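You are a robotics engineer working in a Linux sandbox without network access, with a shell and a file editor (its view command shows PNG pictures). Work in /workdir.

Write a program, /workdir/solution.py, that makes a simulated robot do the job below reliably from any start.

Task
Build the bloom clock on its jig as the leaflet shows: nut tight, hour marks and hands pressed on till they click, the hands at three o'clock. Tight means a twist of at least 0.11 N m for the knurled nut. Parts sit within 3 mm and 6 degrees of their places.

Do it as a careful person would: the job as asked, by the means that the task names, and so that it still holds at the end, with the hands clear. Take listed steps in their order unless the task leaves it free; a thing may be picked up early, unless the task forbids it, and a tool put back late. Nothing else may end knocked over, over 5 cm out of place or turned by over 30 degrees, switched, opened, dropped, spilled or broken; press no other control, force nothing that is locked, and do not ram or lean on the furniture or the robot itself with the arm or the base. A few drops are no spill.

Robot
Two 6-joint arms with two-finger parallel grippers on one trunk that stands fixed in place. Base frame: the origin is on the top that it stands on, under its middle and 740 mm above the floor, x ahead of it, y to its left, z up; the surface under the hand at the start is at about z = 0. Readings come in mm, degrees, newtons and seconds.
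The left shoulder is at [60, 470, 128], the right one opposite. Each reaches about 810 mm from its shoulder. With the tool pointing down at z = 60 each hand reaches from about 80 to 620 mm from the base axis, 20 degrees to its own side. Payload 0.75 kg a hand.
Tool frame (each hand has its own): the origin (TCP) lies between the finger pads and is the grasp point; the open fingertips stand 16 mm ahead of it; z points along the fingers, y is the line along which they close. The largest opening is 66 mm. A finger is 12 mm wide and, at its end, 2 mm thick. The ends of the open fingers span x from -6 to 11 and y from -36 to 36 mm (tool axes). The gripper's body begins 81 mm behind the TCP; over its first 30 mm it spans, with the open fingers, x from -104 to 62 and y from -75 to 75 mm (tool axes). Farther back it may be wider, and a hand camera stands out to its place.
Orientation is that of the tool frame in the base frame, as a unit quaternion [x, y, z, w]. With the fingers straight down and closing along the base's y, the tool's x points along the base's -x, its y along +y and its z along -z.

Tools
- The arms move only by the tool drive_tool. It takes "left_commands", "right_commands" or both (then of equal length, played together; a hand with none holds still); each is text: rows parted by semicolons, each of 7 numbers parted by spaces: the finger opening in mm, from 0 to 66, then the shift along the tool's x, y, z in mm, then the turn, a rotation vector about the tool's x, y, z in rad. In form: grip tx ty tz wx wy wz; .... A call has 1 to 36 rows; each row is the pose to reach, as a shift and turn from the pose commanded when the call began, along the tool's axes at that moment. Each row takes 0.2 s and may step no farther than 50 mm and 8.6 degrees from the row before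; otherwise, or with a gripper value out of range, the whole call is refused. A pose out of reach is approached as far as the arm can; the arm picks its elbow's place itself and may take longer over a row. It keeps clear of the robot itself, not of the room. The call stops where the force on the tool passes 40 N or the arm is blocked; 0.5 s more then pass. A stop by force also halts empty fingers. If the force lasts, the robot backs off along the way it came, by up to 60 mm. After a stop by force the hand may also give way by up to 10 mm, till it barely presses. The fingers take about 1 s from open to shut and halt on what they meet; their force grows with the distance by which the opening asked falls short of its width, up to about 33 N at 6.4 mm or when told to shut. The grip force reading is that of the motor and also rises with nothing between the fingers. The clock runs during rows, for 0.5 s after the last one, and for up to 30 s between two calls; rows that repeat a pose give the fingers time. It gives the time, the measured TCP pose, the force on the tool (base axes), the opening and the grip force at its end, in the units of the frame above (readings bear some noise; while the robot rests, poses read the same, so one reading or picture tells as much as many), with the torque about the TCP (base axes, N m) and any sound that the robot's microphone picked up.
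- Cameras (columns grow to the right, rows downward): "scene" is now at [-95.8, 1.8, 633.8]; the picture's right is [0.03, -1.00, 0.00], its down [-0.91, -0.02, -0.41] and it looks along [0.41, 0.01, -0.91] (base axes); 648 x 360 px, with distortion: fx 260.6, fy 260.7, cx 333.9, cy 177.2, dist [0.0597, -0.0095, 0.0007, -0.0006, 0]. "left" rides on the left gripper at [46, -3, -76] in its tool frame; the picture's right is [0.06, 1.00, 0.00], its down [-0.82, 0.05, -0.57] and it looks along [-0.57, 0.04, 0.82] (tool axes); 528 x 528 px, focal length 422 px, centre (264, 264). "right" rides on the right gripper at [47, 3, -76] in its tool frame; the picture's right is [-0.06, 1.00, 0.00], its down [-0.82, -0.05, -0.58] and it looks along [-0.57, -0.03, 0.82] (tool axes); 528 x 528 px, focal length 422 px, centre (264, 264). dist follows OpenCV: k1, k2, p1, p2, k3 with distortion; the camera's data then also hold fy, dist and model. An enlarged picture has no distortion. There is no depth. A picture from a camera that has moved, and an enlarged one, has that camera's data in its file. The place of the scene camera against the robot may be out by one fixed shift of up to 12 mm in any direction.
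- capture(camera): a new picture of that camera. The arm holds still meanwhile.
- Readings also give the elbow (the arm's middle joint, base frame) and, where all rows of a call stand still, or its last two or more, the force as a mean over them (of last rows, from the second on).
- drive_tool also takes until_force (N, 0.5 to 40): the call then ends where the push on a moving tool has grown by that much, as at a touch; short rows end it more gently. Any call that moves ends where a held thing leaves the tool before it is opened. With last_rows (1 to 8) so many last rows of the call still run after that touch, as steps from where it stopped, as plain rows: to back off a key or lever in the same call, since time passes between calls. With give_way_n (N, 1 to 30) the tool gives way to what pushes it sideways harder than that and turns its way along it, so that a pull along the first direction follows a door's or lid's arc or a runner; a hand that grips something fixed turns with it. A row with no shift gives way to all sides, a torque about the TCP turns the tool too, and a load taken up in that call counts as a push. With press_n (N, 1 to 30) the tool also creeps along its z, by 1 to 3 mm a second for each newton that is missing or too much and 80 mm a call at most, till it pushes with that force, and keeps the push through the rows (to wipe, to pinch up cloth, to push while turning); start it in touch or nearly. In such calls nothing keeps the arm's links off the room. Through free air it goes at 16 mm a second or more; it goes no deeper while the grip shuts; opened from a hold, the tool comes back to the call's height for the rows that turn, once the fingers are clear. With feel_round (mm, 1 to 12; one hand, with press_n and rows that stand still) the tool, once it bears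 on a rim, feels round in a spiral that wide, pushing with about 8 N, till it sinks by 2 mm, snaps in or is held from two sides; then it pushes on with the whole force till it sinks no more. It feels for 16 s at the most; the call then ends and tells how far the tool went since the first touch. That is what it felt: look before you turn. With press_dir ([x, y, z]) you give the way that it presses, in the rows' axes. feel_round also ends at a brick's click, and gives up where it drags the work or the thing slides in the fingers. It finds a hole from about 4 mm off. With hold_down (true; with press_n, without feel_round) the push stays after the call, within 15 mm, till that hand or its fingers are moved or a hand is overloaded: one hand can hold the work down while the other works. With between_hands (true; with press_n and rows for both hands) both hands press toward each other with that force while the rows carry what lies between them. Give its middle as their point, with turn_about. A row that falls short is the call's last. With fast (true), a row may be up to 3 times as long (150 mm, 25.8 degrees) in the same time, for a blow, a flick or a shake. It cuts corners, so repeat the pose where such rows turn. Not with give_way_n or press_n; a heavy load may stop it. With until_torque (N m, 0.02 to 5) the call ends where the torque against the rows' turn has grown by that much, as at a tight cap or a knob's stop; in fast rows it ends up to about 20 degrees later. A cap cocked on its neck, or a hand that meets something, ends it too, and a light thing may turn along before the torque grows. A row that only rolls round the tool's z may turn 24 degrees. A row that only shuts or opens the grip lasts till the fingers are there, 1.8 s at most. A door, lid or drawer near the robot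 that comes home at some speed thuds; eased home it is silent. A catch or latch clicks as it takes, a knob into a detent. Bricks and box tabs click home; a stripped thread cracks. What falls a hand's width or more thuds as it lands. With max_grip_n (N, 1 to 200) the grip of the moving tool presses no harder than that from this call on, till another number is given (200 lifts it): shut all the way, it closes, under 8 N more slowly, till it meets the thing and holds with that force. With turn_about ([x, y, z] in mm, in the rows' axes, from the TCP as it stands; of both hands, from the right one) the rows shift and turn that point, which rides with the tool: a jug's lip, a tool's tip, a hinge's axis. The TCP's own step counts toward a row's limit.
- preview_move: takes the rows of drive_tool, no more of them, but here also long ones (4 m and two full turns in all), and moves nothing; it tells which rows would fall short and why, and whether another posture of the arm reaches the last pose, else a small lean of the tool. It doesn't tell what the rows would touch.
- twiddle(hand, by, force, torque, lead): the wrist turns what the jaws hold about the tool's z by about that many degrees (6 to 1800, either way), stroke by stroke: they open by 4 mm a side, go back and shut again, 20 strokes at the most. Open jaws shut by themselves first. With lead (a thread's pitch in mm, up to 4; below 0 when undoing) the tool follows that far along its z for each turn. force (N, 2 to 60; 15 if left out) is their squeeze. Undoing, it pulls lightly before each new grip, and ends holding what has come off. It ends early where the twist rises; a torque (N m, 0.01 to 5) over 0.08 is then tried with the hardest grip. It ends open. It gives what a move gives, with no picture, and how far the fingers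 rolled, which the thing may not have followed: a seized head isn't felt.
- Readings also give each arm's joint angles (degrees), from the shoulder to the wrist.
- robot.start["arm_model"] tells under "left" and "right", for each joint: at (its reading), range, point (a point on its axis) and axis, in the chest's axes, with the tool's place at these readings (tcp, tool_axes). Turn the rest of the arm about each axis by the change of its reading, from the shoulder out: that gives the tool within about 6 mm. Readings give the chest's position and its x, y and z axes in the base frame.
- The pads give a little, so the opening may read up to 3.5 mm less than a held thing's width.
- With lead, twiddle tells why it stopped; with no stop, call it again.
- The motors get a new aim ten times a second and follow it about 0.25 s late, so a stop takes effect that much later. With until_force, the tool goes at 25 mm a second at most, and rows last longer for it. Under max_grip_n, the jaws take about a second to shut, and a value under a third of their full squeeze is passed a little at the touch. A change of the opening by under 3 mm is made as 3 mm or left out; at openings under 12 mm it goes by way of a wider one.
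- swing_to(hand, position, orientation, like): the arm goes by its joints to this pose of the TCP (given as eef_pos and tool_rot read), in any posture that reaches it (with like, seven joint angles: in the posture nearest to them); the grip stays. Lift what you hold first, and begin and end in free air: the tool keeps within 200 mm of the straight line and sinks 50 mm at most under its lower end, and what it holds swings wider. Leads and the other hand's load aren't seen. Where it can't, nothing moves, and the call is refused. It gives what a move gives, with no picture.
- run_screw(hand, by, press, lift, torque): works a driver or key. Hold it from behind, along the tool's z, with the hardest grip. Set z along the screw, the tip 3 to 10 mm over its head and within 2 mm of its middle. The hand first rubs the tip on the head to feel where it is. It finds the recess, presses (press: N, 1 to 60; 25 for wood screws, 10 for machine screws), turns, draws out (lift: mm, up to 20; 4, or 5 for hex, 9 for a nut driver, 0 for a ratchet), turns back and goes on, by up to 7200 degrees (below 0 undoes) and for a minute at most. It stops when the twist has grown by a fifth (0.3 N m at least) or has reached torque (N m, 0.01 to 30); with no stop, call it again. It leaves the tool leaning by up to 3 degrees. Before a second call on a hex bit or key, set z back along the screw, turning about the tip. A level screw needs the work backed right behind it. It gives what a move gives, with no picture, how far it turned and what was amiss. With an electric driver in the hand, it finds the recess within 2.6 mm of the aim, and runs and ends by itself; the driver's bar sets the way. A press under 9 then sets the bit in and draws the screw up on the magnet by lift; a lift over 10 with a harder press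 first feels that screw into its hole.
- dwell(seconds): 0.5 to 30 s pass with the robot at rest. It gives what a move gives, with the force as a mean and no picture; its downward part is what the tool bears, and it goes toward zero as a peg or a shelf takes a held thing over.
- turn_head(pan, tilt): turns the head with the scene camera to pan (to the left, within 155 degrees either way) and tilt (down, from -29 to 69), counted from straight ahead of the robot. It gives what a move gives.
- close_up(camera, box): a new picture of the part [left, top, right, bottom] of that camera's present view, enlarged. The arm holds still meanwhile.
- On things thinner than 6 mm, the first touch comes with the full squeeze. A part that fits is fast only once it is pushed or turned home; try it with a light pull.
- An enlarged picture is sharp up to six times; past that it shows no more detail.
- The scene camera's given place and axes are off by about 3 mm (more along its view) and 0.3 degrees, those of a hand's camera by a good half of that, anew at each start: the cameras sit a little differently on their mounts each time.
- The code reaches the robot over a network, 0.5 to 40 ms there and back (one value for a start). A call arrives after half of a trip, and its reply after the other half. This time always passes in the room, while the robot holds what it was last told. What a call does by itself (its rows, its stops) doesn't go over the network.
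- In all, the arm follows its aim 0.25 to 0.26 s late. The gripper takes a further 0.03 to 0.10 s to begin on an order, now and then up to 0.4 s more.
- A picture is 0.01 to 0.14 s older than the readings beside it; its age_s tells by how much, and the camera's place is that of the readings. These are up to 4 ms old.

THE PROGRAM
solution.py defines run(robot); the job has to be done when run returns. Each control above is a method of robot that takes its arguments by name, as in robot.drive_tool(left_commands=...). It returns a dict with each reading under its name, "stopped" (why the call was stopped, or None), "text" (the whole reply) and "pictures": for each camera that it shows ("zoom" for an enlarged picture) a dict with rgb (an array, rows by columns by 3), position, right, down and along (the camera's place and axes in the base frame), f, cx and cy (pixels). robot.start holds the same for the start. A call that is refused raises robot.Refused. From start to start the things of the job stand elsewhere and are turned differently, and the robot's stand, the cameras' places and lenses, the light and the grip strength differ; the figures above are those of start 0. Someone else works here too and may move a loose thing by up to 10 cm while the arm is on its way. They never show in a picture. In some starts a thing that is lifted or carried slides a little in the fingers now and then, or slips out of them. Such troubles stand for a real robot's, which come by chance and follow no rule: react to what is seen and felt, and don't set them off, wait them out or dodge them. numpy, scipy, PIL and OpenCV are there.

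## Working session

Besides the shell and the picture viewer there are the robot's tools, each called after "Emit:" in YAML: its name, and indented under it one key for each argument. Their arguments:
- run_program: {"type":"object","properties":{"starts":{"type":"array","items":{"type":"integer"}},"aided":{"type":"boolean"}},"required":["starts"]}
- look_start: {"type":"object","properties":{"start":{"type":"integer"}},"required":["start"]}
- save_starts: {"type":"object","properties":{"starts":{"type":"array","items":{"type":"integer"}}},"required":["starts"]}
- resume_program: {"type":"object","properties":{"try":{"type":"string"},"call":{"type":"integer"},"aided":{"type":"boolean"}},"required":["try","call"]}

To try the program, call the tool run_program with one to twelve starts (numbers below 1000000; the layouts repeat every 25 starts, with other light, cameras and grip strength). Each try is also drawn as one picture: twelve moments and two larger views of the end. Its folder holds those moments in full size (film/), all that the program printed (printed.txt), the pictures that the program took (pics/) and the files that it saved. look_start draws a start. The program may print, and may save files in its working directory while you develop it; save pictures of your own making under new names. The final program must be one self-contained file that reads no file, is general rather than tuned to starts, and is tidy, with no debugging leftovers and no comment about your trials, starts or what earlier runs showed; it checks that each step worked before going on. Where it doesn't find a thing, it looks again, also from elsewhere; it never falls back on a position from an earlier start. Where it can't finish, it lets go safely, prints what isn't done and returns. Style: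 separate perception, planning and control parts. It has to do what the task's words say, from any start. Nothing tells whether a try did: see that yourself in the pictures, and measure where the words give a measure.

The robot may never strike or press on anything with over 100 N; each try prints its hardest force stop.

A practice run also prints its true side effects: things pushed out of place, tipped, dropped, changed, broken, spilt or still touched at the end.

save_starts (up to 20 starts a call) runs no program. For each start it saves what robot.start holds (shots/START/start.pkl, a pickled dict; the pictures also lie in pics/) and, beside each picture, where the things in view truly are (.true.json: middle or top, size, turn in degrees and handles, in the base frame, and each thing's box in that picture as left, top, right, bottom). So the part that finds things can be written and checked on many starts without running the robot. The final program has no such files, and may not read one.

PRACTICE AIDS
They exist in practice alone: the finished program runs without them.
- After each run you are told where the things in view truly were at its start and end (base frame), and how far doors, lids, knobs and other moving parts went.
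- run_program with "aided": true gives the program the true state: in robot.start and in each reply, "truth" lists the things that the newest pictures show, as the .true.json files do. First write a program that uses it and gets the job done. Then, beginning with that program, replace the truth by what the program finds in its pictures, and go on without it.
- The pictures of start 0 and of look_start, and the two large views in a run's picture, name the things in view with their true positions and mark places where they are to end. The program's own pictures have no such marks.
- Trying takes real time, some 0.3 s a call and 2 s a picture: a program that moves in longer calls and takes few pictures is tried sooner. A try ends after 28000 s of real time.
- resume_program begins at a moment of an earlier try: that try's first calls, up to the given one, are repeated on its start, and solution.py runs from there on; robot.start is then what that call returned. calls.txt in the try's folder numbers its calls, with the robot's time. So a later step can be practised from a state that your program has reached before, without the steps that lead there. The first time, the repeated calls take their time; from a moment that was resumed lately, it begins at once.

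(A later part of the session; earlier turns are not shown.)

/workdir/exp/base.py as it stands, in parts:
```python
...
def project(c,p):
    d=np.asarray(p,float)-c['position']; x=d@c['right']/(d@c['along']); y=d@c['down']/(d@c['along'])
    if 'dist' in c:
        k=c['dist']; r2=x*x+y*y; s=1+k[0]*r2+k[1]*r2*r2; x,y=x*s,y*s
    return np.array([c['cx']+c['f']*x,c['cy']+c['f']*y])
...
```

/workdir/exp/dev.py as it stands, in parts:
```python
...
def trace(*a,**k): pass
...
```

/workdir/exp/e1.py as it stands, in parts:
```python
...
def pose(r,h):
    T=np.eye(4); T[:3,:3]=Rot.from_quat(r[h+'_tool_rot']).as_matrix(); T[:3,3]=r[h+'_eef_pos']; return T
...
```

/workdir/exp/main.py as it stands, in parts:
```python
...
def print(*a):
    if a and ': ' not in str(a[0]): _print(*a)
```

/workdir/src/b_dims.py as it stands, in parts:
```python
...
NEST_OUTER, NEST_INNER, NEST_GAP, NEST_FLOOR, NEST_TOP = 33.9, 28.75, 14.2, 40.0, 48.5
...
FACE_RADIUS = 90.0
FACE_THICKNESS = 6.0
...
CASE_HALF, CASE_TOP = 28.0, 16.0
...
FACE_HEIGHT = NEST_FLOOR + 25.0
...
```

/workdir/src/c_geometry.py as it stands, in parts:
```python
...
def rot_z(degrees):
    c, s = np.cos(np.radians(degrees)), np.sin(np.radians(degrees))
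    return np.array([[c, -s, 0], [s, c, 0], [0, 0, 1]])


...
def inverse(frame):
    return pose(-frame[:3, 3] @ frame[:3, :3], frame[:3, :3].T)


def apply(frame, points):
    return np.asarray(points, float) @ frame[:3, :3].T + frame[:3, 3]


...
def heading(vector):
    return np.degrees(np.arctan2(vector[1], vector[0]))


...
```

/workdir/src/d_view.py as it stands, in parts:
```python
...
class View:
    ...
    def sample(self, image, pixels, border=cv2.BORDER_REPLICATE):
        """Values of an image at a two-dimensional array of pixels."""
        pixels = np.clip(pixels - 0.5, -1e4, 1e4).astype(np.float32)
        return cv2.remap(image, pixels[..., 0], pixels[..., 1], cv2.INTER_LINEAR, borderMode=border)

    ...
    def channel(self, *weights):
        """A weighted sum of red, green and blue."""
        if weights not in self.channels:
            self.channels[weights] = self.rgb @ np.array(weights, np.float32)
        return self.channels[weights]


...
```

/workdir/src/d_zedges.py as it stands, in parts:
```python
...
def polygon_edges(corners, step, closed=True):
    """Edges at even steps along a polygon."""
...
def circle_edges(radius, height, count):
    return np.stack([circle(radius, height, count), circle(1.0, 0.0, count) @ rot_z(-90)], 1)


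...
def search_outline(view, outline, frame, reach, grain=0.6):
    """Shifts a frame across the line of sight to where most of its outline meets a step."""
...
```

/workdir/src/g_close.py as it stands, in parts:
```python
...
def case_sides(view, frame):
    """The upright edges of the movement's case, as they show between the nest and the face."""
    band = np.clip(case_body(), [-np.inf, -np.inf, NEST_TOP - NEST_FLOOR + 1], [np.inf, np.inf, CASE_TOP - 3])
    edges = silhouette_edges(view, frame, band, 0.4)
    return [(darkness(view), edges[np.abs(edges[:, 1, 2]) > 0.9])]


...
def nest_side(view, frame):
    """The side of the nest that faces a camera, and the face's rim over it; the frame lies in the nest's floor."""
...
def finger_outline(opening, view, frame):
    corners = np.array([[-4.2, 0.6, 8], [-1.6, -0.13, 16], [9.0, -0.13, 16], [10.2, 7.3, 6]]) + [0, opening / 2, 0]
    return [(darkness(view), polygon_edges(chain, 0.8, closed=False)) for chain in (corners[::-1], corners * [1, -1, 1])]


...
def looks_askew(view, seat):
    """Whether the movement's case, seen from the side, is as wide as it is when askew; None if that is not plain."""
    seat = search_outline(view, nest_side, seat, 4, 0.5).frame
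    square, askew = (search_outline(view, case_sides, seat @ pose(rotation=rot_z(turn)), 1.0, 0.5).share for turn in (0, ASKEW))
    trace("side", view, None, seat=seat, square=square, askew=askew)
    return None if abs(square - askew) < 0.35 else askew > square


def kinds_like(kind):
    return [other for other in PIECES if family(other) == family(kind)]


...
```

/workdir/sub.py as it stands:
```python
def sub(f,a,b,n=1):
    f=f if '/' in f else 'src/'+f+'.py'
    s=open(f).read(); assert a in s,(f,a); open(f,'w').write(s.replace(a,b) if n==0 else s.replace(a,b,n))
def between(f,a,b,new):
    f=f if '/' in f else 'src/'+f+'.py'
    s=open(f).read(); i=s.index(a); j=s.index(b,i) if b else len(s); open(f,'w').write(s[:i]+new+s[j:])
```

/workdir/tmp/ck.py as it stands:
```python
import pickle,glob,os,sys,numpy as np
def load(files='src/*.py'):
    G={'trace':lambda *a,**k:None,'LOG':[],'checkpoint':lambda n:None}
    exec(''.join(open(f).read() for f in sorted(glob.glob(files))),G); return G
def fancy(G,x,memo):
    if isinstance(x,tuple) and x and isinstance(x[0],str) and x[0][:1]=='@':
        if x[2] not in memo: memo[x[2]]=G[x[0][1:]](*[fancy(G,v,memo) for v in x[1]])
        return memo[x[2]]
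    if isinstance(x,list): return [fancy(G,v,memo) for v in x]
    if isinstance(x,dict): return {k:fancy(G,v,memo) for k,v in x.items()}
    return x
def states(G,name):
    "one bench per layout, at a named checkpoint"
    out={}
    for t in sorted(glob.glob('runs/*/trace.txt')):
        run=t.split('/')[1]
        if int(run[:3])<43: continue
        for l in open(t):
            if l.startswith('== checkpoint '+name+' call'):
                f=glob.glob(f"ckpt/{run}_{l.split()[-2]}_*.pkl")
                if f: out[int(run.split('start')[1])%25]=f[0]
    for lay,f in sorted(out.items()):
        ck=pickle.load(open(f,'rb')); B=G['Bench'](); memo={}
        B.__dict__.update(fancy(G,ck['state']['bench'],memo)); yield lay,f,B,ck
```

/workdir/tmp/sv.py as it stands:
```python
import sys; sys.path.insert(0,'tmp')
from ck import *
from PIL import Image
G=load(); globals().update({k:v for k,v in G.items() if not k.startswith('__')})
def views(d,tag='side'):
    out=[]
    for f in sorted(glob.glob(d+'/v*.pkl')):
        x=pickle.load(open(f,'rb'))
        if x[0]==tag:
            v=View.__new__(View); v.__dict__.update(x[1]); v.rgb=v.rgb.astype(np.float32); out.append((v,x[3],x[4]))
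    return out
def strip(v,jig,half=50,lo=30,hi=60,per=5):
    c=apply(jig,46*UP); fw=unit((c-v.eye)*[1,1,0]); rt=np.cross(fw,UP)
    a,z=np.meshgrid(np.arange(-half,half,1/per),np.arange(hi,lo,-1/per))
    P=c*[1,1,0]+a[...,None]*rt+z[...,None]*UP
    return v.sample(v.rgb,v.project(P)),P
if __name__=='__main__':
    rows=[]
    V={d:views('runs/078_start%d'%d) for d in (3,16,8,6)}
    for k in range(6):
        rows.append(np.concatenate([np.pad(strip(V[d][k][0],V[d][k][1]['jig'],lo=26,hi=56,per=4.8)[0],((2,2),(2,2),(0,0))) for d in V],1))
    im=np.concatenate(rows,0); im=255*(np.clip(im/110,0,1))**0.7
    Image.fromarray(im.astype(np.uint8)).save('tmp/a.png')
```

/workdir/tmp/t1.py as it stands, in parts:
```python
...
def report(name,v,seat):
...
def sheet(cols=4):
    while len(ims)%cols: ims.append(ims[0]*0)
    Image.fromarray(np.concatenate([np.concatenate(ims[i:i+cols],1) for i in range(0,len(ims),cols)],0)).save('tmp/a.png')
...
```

```bash
cd /workdir; cat > tmp/t2.py <<'E'
import sys; sys.path.insert(0,'tmp')
from t1 import *
for d,sl in ((0,slice(0,6)),(16,slice(0,8)),(8,slice(0,2)),(8,slice(-6,None)),(6,slice(0,2))):
    for v,kw,arms in views('runs/079_start%d'%d)[sl]:
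        report(d,v,kw['seat'])
sheet(4)
E
python3 tmp/t2.py
```

```text
0 [  -0. -229.   67.] nest 0.91 [-0.2 -0.  -0.3] [0.73, 0.2] False
0 [  -0. -231.   66.] nest 0.91 [-0.2 -0.  -0. ] [0.68, 0.3] False
0 [  -1. -270.   68.] nest 0.89 [-0.2 -0.  -0.1] [0.49, 0.43] None
0 [   0. -311.   71.] nest 0.88 [ 0.2 -0.  -0.1] [0.48, 0.57] None
0 [   0. -351.   72.] nest 0.92 [ 0.  -0.  -0.3] [0.61, 0.94] None
0 [   1. -350.   71.] nest 0.89 [ 0.1 -0.  -0.3] [0.58, 0.98] True
16 [  -3. -229.   65.] nest 0.91 [-0.3  0.   0. ] [0.7, 0.25] False
16 [  -3. -269.   68.] nest 0.89 [0.  0.  0.2] [0.54, 0.45] None
16 [  -3. -269.   68.] nest 0.93 [-0.3  0.   0.1] [0.45, 0.54] None
16 [  -4. -308.   69.] nest 0.91 [-0.2  0.   0.1] [0.48, 0.69] None
16 [  -3. -349.   73.] nest 0.93 [0.3 0.  0.1] [0.62, 0.9] None
16 [  -4. -350.   71.] nest 0.92 [-0.1  0.   0.1] [0.63, 0.92] None
16 [ -1. 346.  73.] nest 0.93 [-0.1 -0.   0.1] [0.69, 0.95] None
16 [ -2. 346.  73.] nest 0.92 [-0.2 -0.   0.1] [0.63, 0.96] None
8 [  -4. -229.   66.] nest 0.89 [ 0.  -0.  -0.1] [0.1, 0.98] True
8 [  -3. -229.   64.] nest 0.88 [ 0.1 -0.  -0.1] [0.08, 0.99] True
8 [  -3. -228.   64.] nest 0.82 [-0.   0.   0.1] [0.64, 0.26] False
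8 [  -4. -228.   65.] nest 0.85 [-0.  0.  0.] [0.72, 0.52] None
8 [  -4. -268.   66.] nest 0.86 [-0. -0. -0.] [0.54, 0.8] None
8 [  -4. -307.   70.] nest 0.9 [ 0.2 -0.  -0.1] [0.49, 0.63] None
8 [  -4. -307.   69.] nest 0.88 [ 0.2 -0.  -0. ] [0.54, 0.67] None
8 [  -3. -347.   71.] nest 0.89 [ 0.8 -0.  -0.1] [0.42, 0.67] None
6 [  -7. -228.   64.] nest 0.83 [-0.5  0.  -0.1] [0.04, 0.55] True
6 [  -5. -227.   66.] nest 0.89 [-0.3 -0.  -0.1] [0.09, 0.54] True
```

View /workdir/tmp/a.png

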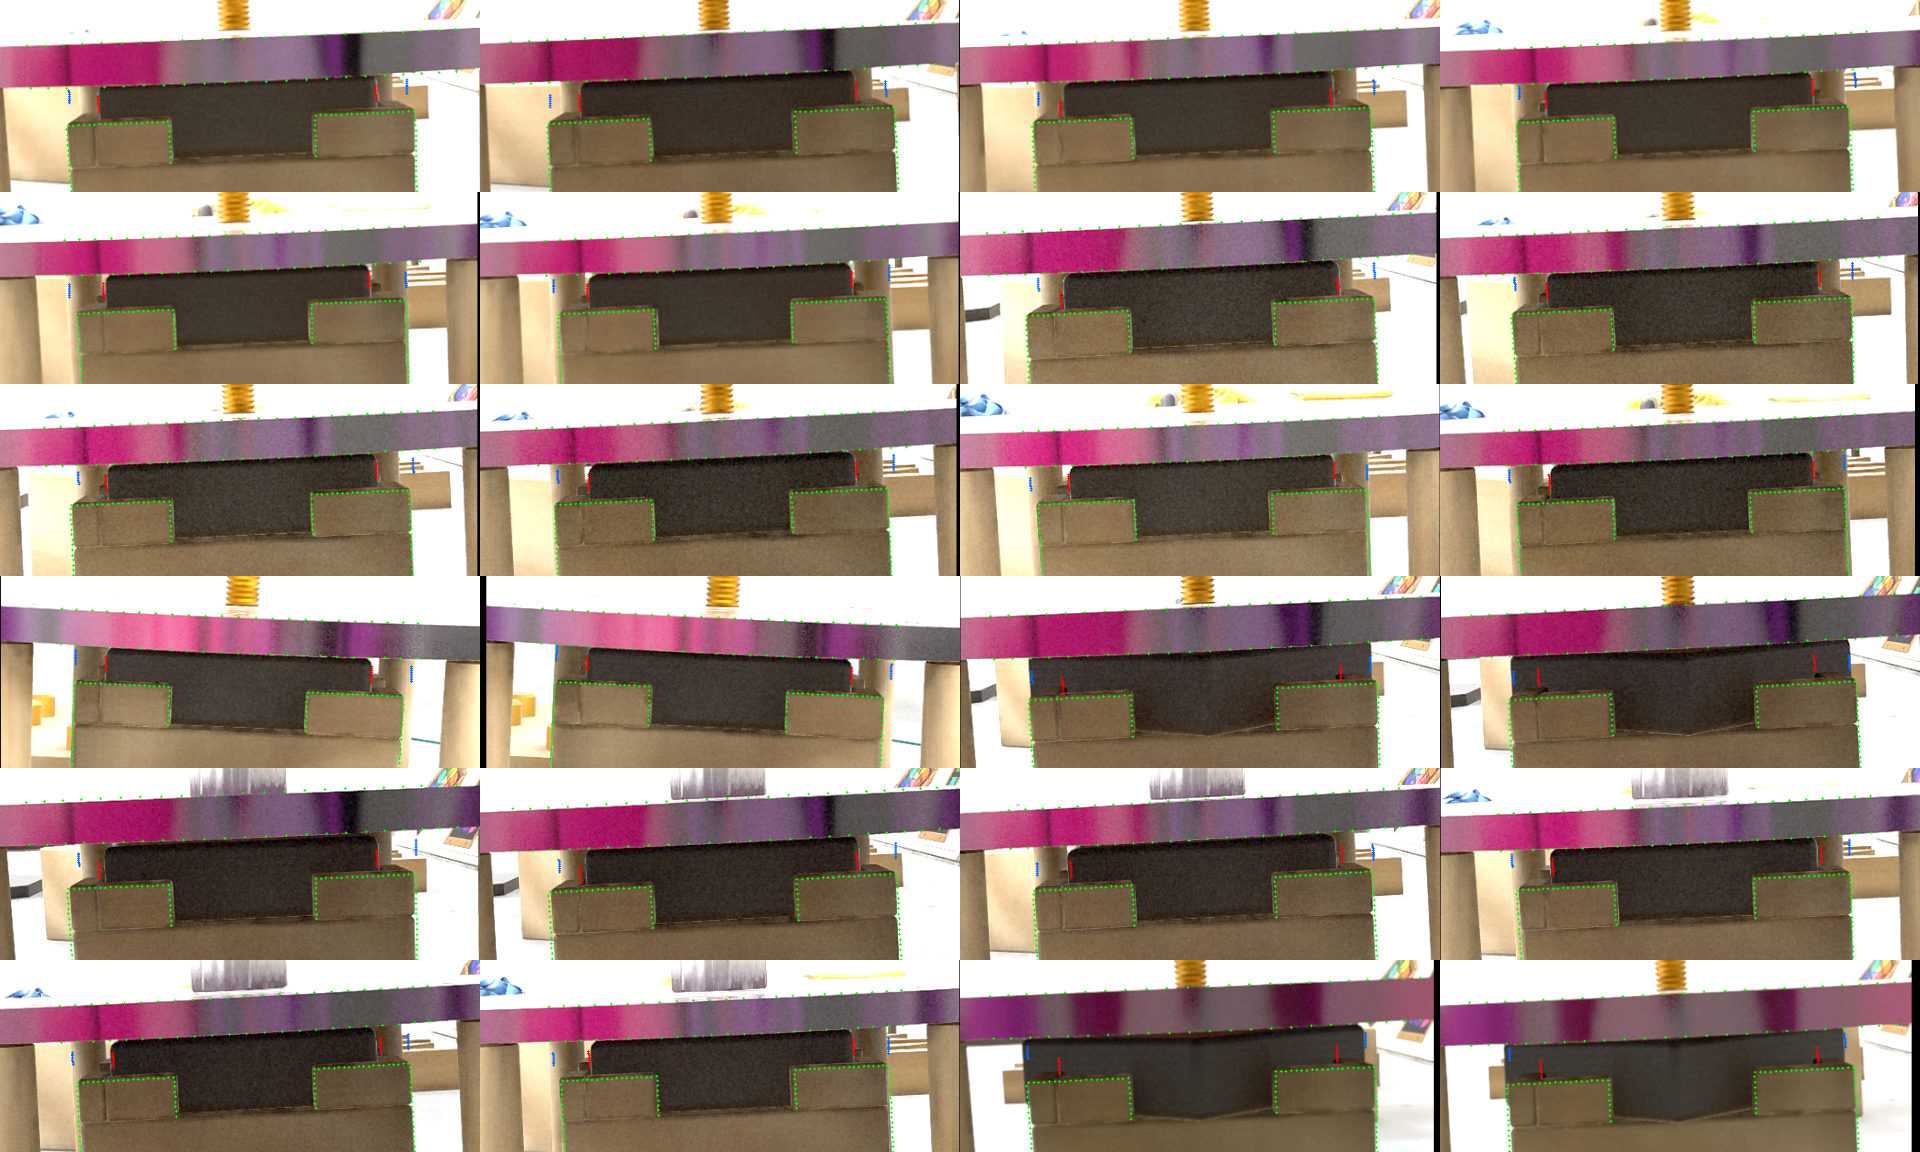

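```bash
cd /workdir; cat > tmp/ed.py <<'E'
from sub import *
between('g_close','def case_sides(view, frame):','OUTLINES = {','')
between('g_close','def nest_side(view, frame):','def finger_outline(','''def nest_side(view, frame):
    """The side of the nest toward a frame's x, and the face's rim over it; the frame lies in the nest's floor."""
    height = NEST_TOP - NEST_FLOOR
    half = np.c_[np.full(4, NEST_OUTER), (NEST_OUTER, NEST_OUTER, NEST_GAP, NEST_GAP), (-12, height, height, 0)]
    rims = [circle_edges(FACE_RADIUS, FACE_HEIGHT - NEST_FLOOR - depth, 200) for depth in (0, FACE_THICKNESS)]
    edges = [polygon_edges(half * [1, side, 1], 1.0, closed=False) for side in (-1, 1)] + [rim[rim[:, 0, 0] > 84] for rim in rims]
    return [(view.rgb, np.concatenate(edges))]


''')
between('g_close','''def looks_askew(view, seat):''','''def kinds_like(kind):''','''def looks_askew(view, seat):
    """Whether the movement, seen from the side under the face, is askew; None if that is not plain.

    If it is, its black corners stand out on both sides over the nest's wood.
    """
    facing = seat @ pose(rotation=rot_z(90 * round(heading(apply(inverse(seat), view.eye)) / 90)))
    frame, share, _ = search_outline(view, nest_side, facing, 4, 0.5)

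    def red_at(*point):
        patch = apply(frame, point + np.array(list(product([0], *[np.linspace(-1.5, 1.5, 9)] * 2))))
        return np.median(view.sample(view.channel(1, 0, 0), view.project(patch)[None]))

    case, wood = red_at(CASE_HALF, 0, 11), red_at(NEST_OUTER, 0, -5)
    left, right = (red_at(0, side * 35, 12.5) < (case + wood) / 2 for side in (-1, 1))
    trace("side", view, None, seat=seat, share=share, v=[case, wood, red_at(0, -35, 12.5), red_at(0, 35, 12.5)])
    return bool(left) if left == right and share > 0.65 and wood > 1.3 * case else None


''')
E
PYTHONPATH=. python3 tmp/ed.py; cat > tmp/t2.py <<'E'
import sys; sys.path.insert(0,'tmp')
from sv import *
rec=[]
G['trace']=lambda *a,**k: rec.append(k)
for d in sorted(glob.glob(sys.argv[1])):
    print(d); out=[]
    for v,kw,arms in views(d):
        if 'seat' not in kw: continue
        r=looks_askew(v,kw['seat']); k=rec[-1]; c,w,a,b=k['v']
        out.append(f"{str(r)[0]}({k['share']:.2f} {c:.0f}/{w:.0f}: {(a-c)/(w-c):.2f} {(b-c)/(w-c):.2f})")
    print('  '+' '.join(out))
E
python3 tmp/t2.py 'runs/079_*'
```

```text
runs/079_start0
  F(0.91 19/53: 2.24 1.95) F(0.91 15/44: 2.58 1.59) F(0.89 18/52: 1.24 1.05) F(0.88 18/52: 0.93 0.74) F(0.92 18/54: 0.65 0.65) F(0.89 18/54: 0.82 0.57) F(0.88 18/48: 2.96 1.32) F(0.87 17/47: 2.53 2.13)
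runs/079_start11
  N(0.86 162/145: 5.84 6.91) N(0.86 166/153: 8.08 9.50) T(0.84 21/53: 0.40 0.12) T(0.85 25/59: 0.38 0.12) N(0.85 187/173: 9.00 10.22) N(0.85 201/189: 10.48 11.91) T(0.88 26/60: 0.40 0.10) T(0.91 23/57: 0.36 0.09)
runs/079_start16
  F(0.91 20/53: 2.85 1.36) F(0.89 17/50: 1.38 0.89) F(0.93 19/55: 1.63 0.86) F(0.91 16/48: 1.03 0.68) F(0.93 20/58: 0.93 0.68) F(0.92 15/48: 0.88 0.66) F(0.93 20/60: 0.55 0.66) F(0.92 18/56: 0.56 0.61) F(0.87 16/49: 2.65 1.40) F(0.92 15/48: 1.38 0.91) F(0.91 16/49: 1.34 0.93) F(0.91 17/52: 0.91 0.70) F(0.89 15/47: 1.00 0.68) F(0.90 16/48: 2.53 1.34) F(0.94 18/53: 2.73 1.26) F(0.91 15/48: 2.68 1.40) F(0.93 15/48: 1.25 0.96) F(0.93 16/51: 1.60 0.86) F(0.91 18/53: 1.14 0.66) F(0.93 18/54: 1.02 0.71) F(0.90 16/52: 0.99 0.61) F(0.89 15/46: 2.47 1.63) F(0.85 13/44: 2.27 1.72) F(0.89 13/44: 1.12 1.06) F(0.90 17/49: 1.30 1.01) F(0.92 16/52: 0.90 0.75) F(0.89 17/54: 0.99 0.64) F(0.90 18/52: 2.94 1.38) F(0.88 17/50: 2.60 1.36)
runs/079_start2
  T(0.87 16/44: 0.19 0.09) T(0.89 18/48: 0.14 0.07) T(0.86 16/46: 0.12 0.06) T(0.90 19/52: 0.15 0.05) T(0.89 18/50: 0.10 0.03) T(0.90 18/50: 0.12 0.03) T(0.91 19/51: 0.12 0.04) T(0.80 15/45: 0.41 0.05) T(0.85 16/48: 0.39 0.10) F(0.88 16/46: 2.87 2.11) F(0.83 15/46: 3.19 1.58) F(0.86 15/45: 2.91 1.99) F(0.85 14/44: 1.37 1.01) F(0.88 16/50: 1.82 1.02) F(0.88 17/51: 1.10 0.73) F(0.90 18/53: 0.92 0.63) F(0.82 16/46: 2.67 2.63) F(0.85 15/44: 2.90 1.95) F(0.83 16/48: 1.47 0.91) F(0.84 16/48: 1.73 1.00) F(0.88 18/54: 1.26 0.64) F(0.87 16/50: 1.12 0.76) T(0.89 20/50: 0.03 0.39) T(0.84 15/42: 0.02 0.36) T(0.84 16/44: 0.06 0.33) T(0.84 18/46: 0.32 0.02) F(0.85 14/44: 3.22 1.41) F(0.84 19/53: 2.81 2.10) F(0.84 15/45: 1.50 0.93) F(0.87 16/48: 1.39 0.95) F(0.86 18/54: 1.05 0.76) F(0.87 17/51: 0.97 0.81) F(0.87 15/47: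 2.93 2.01) F(0.84 15/45: 3.13 1.51) F(0.87 18/54: 1.51 0.95) F(0.89 15/48: 1.55 0.96) F(0.88 19/55: 1.16 0.70) F(0.87 17/51: 1.08 0.65) N(0.69 26/49: -0.19 3.49) N(0.66 25/50: -0.31 2.41) N(0.73 22/44: -0.27 2.30) N(0.70 25/48: -0.27 2.23) N(0.73 25/50: -0.27 2.26) N(0.74 29/58: -0.21 2.14)
runs/079_start6
  T(0.83 14/39: 0.06 0.13) T(0.89 16/45: 0.06 0.12) T(0.86 14/41: 0.06 0.11) T(0.87 13/40: 0.09 0.13) T(0.86 14/42: 0.08 0.12) T(0.88 17/47: 0.07 0.09) T(0.78 15/42: 0.21 0.04) T(0.82 16/43: 0.23 0.03) N(0.63 19/52: 0.15 0.11) N(0.63 18/52: 0.15 0.12) T(0.67 20/54: 0.14 0.07) T(0.68 19/54: 0.14 0.10) T(0.66 19/56: 0.19 0.07) T(0.67 22/61: 0.21 0.06)
runs/079_start8
  T(0.89 16/46: 0.06 0.17) T(0.88 14/44: 0.08 0.14) T(0.90 14/43: 0.04 0.10) T(0.91 17/49: -0.00 0.08) T(0.90 16/48: 0.03 0.11) T(0.91 13/44: 0.03 0.10) T(0.86 16/45: 0.31 0.11) T(0.87 15/42: 0.33 0.09) T(0.86 17/42: 0.15 0.08) T(0.83 17/45: 0.30 0.11) F(0.82 13/42: 2.72 1.74) F(0.86 11/39: 2.41 3.28) F(0.90 13/43: 1.43 1.02) F(0.89 14/46: 1.01 0.66) F(0.88 13/43: 1.02 0.64) F(0.87 12/42: 0.84 0.57) F(0.86 15/44: 2.41 3.19) F(0.85 13/42: 2.69 1.83) F(0.87 13/44: 1.17 1.09) F(0.84 13/44: 1.00 0.64) F(0.89 15/48: 0.91 0.68) F(0.89 13/45: 0.78 0.62) F(0.82 13/43: 2.25 3.11) F(0.87 13/43: 2.53 3.59) F(0.85 14/44: 1.48 1.02) F(0.89 14/46: 1.00 0.80) F(0.88 13/45: 1.00 0.71) F(0.88 15/50: 0.57 0.59) F(0.82 11/39: 2.46 4.34) F(0.81 12/41: 2.48 3.05) F(0.88 14/46: 1.58 0.90) F(0.86 14/45: 1.09 0.66) F(0.90 15/49: 0.96 0.69) F(0.87 15/50: 0.67 0.69) F(0.79 14/44: 2.08 4.00) F(0.86 15/46: 2.20 3.26) F(0.83 11/40: 0.99 1.18) F(0.87 13/46: 1.07 0.75) F(0.86 15/48: 0.95 0.64) F(0.86 14/48: 0.72 0.66) F(0.80 15/46: 2.69 4.43) F(0.85 15/46: 2.54 2.86) F(0.89 14/47: 1.29 1.03) F(0.87 12/44: 0.89 0.65) F(0.85 11/41: 0.94 0.68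) F(0.90 15/50: 0.85 0.60) T(0.89 12/40: 0.06 0.33) T(0.86 13/39: 0.34 0.11) F(0.83 13/41: 2.74 2.67) F(0.85 14/45: 2.59 2.84) F(0.89 15/47: 1.48 1.16) F(0.86 13/45: 0.95 0.72) F(0.91 14/46: 0.94 0.77) F(0.87 17/53: 0.61 0.63) F(0.89 14/45: 2.26 1.89) F(0.86 13/43: 2.42 2.07) F(0.89 12/42: 1.29 1.07) F(0.90 14/47: 0.86 0.83) F(0.89 14/47: 0.94 0.67) F(0.91 16/53: 0.78 0.56) F(0.88 15/46: 2.85 2.09) F(0.84 13/43: 2.48 2.53) F(0.88 12/43: 1.07 1.16) F(0.89 15/48: 1.02 0.76) F(0.87 12/41: 0.93 0.66) F(0.87 14/47: 0.87 0.53) F(0.82 14/42: 2.59 2.43) F(0.81 12/41: 2.42 3.05) F(0.89 15/49: 1.24 1.05) F(0.87 13/45: 0.91 0.68) F(0.89 14/47: 0.91 0.73) F(0.90 15/48: 0.58 0.60) F(0.86 15/47: 2.17 3.67) F(0.86 14/44: 2.48 2.28) F(0.90 12/42: 1.40 1.11) F(0.90 13/45: 0.90 0.71) F(0.88 14/47: 0.92 0.78) F(0.89 13/46: 0.77 0.53) F(0.83 14/43: 2.82 2.04) F(0.85 12/42: 2.22 3.96) F(0.83 14/46: 2.35 2.75) F(0.87 14/45: 1.18 1.05) F(0.87 14/46: 0.85 0.62) F(0.90 15/49: 0.88 0.62) F(0.93 18/53: 0.75 0.65) F(0.82 12/41: 2.72 2.17) F(0.85 13/42: 2.28 2.85) F(0.86 14/45: 1.14 1.05) F(0.90 15/48: 0.92 0.74) F(0.88 12/41: 0.92 0.65) F(0.89 14/48: 0.62 0.61)
```

```bash
cd /workdir; for s in 8 6 2; do echo "--- $s"; grep -A14 " reseat " runs/079_start$s/trace.txt | grep -v " side " | cut -c1-170 | head -$([ $s = 8 ] && echo 34 || echo 24); done; grep TROUBLE runs/079_start11/trace.txt | head -2; grep "TROUBLE" runs/079_start6/trace.txt | cut -c1-120| head; grep "TROUBLE" runs/079_start2/trace.txt | cut -c1-120| head -12
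```

```text
--- 8
132 t=636 reseat skew=36.0
133 t=636 nut nut [303.27 -62.75  65.15] tilt 0.4 [(0.94, 'nu', 0), (0.94, 'nu', 0), (0.92, 'nu', 0), (0.94, 'nu', 0)] d=[-0.24 -0.54  0.63] [ 0.25 -0.2   0.  ]
134 t=646 settle ok=1.0 secs=8.1 miss=[ 0.07  0.48 -0.62]
135 t=660 settle ok=1.0 secs=5.6 miss=[-0.16 -0.1  -1.3 ]
136 t=661 sunk off=[-2.58  0.64  5.61]
137 t=668 settle ok=1.0 secs=2.2 miss=[-0.32 -0.27 -1.  ]
138 t=670 sunk off=[-0.27  0.49  7.56]
139 t=676 sunk off=[-0.38  0.39  7.39]
140 t=681 sunk off=[-0.64  0.67  6.78]
141 t=690 settle ok=1.0 secs=4.5 miss=[-0.27 -0.42 -3.3 ]
142 t=692 sunk off=[ 0.49 -1.23  7.74]
143 t=698 sunk off=[-0.04 -0.93  7.06]
144 t=703 sunk off=[ 0.03 -1.04  7.08]
145 t=719 settle ok=1.0 secs=9.0 miss=[-0.21 -0.1  -2.68]
146 t=720 sunk off=[-0.55 -0.79  5.2 ]
--
218 t=860 reseat skew=36.0
219 t=861 nut nut [303.47 -62.46  64.83] tilt 0.3 [(0.91, 'nu', 0), (0.91, 'nu', 0), (0.92, 'nu', 0), (0.89, 'nu', 0)] d=[-0.11 -0.23  0.28] [-0.06 -0.45 -0.  ]
220 t=874 settle ok=1.0 secs=10.9 miss=[-0.1   0.31 -0.94]
221 t=884 settle ok=1.0 secs=2.2 miss=[-0.08 -0.6  -1.83]
222 t=885 sunk off=[-0.82  0.86  3.2 ]
223 t=887 sunk off=[-1.45  0.75 -0.32]
224 t=894 square yaw=-36.76 z=65.18
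231 t=919 nut nut [303.41 -62.5   64.59] tilt 0.2 [(0.84, 'nu', 0), (0.84, 'nu', 0), (0.86, 'nu', 0), (0.91, 'nu', 0)] d=[-0.17 -0.28  0.04] [0.05 0.   0.  ]
232 t=924 settle ok=1.0 secs=2.2 miss=[-0.06 -0.12  0.51]
--
300 t=1101 reseat skew=-54.0
301 t=1102 nut nut [303.25 -62.47  64.96] tilt 0.6 [(0.88, 'nu', 1), (0.88, 'nu', 0), (0.88, 'nu', 0), (0.88, 'nu', 0)] d=[-0.05 -0.22  0.27] [-0.02 -0.08 -0.  ]
302 t=1108 settle ok=1.0 secs=4.5 miss=[-0.42 -0.03 -0.13]
303 t=1130 settle ok=1.0 secs=13.2 miss=[ 0.37 -0.43 -0.31]
304 t=1131 sunk off=[-0.67  0.39  3.03]
305 t=1132 sunk off=[-0.24  0.9   0.13]
306 t=1141 square yaw=15.23 z=65.14
308 t=1156 nut nut [303.6  -62.52  64.72] tilt 0.2 [(0.86, 'nu', 0), (0.84, 'nu', 0), (0.83, 'nu', 0), (0.86, 'nu', 0)] d=[ 0.3  -0.27  0.03] [-0.47 -0.22 -0.  ]
--- 6
 85 t=536 reseat skew=36.0
 86 t=536 nut nut [ 358.   -107.75   65.49] tilt 0.4 [(0.89, 'nu', 0), (0.86, 'nu', 1), (0.89, 'nu', 0), (0.89, 'nu', 0)] d=[-0.16 -0.18  0.29] [ 0.45  0.03 -0.  ]
 87 t=550 settle ok=1.0 secs=11.0 miss=[-0.41  0.16 -0.69]
 88 t=559 settle ok=1.0 secs=2.3 miss=[-0.37 -0.17 -0.96]
 89 t=561 sunk off=[0.58 0.26 8.94]
 90 t=566 sunk off=[0.92 1.13 7.55]
 91 t=572 sunk off=[1.23 1.15 7.47]
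 92 t=583 settle ok=1.0 secs=6.8 miss=[ 0.09 -0.07 -1.59]
 93 t=585 sunk off=[-1.06  0.19  9.07]
 94 t=590 sunk off=[-1.03  0.03  8.85]
 95 t=596 sunk off=[-1.22 -0.64  8.42]
 96 t=604 settle ok=1.0 secs=3.4 miss=[-0.02 -0.36 -1.13]
 97 t=606 sunk off=[0.65 0.65 8.35]
 98 t=612 sunk off=[1.01 1.85 7.12]
 99 t=617 sunk off=[1.42 1.96 6.95]
--- 2
133 t=618 reseat skew=36.0
134 t=618 nut nut [312.71 -62.09  64.83] tilt 0.5 [(0.84, 'nu', 0), (0.86, 'nu', 0), (0.88, 'nu', 0), (0.89, 'nu', 0)] d=[-0.13  0.23 -0.01] [-0.32 -0.67 -0.  ]
135 t=626 settle ok=1.0 secs=5.7 miss=[0.01 0.1  0.13]
136 t=642 settle ok=1.0 secs=8.2 miss=[-0.37 -0.37 -1.24]
137 t=644 sunk off=[0.37 0.8  7.54]
138 t=649 sunk off=[ 0.64  1.38 -0.13]
139 t=658 square yaw=-39.44 z=65.36
141 t=673 nut nut [312.15 -62.74  65.23] tilt 0.5 [(0.92, 'nu', 0), (0.94, 'nu', 0), (0.92, 'nu', 0), (0.92, 'nu', 1)] d=[-0.69 -0.42  0.39] [-0.62 -0.26 -0.  ]
142 t=679 settle ok=1.0 secs=4.6 miss=[-0.03  0.1   0.04]
143 t=702 face off=[0.01 0.02 0.05] turn=[0.01 0.01 0.01] z=65.43
144 t=714 face off=[-0.57  0.84  1.92] turn=[ 1.25  0.86 -2.59] z=67.29
145 t=716 face off=[-0.19 -0.7   0.28] turn=[0.25 0.51 0.28] z=65.66
146 t=732 square yaw=0.32 z=65.27
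147 t=741 nut nut [312.98 -62.74  65.62] tilt 0.2 [(0.92, 'nu', 0), (0.92, 'nu', 0), (0.91, 'nu', 0), (0.89, 'nu', 0)] d=[ 0.83 -0.   -0.11] [0.21 0.08 0.  ]
--
185 t=851 reseat skew=36.0
186 t=852 nut nut [312.54 -62.35  65.11] tilt 0.1 [(0.88, 'nu', 0), (0.86, 'nu', 0), (0.86, 'nu', 0), (0.86, 'nu', 0)] d=[-0.52 -0.04  0.12] [ 0.15 -0.2  -0.  ]
187 t=856 settle ok=1.0 secs=2.3 miss=[-0.29 -0.13  0.1 ]
188 t=867 settle ok=1.0 secs=3.4 miss=[-0.15 -0.4  -1.9 ]
189 t=869 sunk off=[0.73 1.41 7.69]
190 t=874 sunk off=[0.42 1.51 0.14]
191 t=883 square yaw=-35.67 z=65.27
195 t=901 nut nut [312.9  -62.34  65.01] tilt 0.5 [(0.88, 'nu', 0), (0.91, 'nu', 0), (0.92, 'nu', 0), (0.94, 'nu', 1)] d=[-0.15 -0.03  0.02] [0.27 0.19 0.  ]
196 t=905 settle ok=1.0 secs=2.3 miss=[-0.29  0.31  0.01]
 29 t=229 TROUBLE why=there is no room for both hands at the face's rim
 32 t=229 TROUBLE why=there is no room for both hands at the face's rim
104 t=643 TROUBLE why=the movement does not go square into its nest
105 t=648 TROUBLE why=the face is not to be seen
106 t=648 TROUBLE why=the face is not to be seen
107 t=648 TROUBLE why=the face is not to be seen
108 t=648 TROUBLE why=the face is not to be seen
109 t=648 TROUBLE why=the face is not to be seen
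110 t=648 TROUBLE why=the face is not to be seen
111 t=648 TROUBLE why=the face is not to be seen
251 t=1145 TROUBLE why=the movement does not go square into its nest
257 t=1171 TROUBLE why=the nut is not to be seen on its thread
298 t=1444 TROUBLE why=the nut does not come down
328 t=1725 TROUBLE why=the nut does not come down
358 t=1998 TROUBLE why=the nut does not come down
388 t=2251 TROUBLE why=the nut does not come down
418 t=2518 TROUBLE why=the nut does not come down
448 t=2760 TROUBLE why=the nut does not come down
```

```bash
cd /workdir; ls; ls src; wc -l src/*
```

```text
__pycache__
build.sh
ckpt
exp
final.sh
pics
runs
sheet.py
shots
solution.py
src
start0
sub.py
tmp
tr.sh
why.sh
a_head.py
b_dims.py
c_geometry.py
d_view.py
d_zedges.py
e_face.py
f_survey.py
g_close.py
j_calibration.py
k_bench.py
l_plan.py
l_transfer.py
l_zface.py
m_arm.py
n_cameras.py
p_rig.py
q_hand.py
r_pair.py
s_job.py
t_run.py
    16 src/a_head.py
    93 src/b_dims.py
   200 src/c_geometry.py
   196 src/d_view.py
   123 src/d_zedges.py
    99 src/e_face.py
   151 src/f_survey.py
   336 src/g_close.py
    71 src/j_calibration.py
   179 src/k_bench.py
   216 src/l_plan.py
   210 src/l_transfer.py
    44 src/l_zface.py
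   224 src/m_arm.py
    57 src/n_cameras.py
   141 src/p_rig.py
   326 src/q_hand.py
    93 src/r_pair.py
   341 src/s_job.py
    37 src/t_run.py
  3153 total
```

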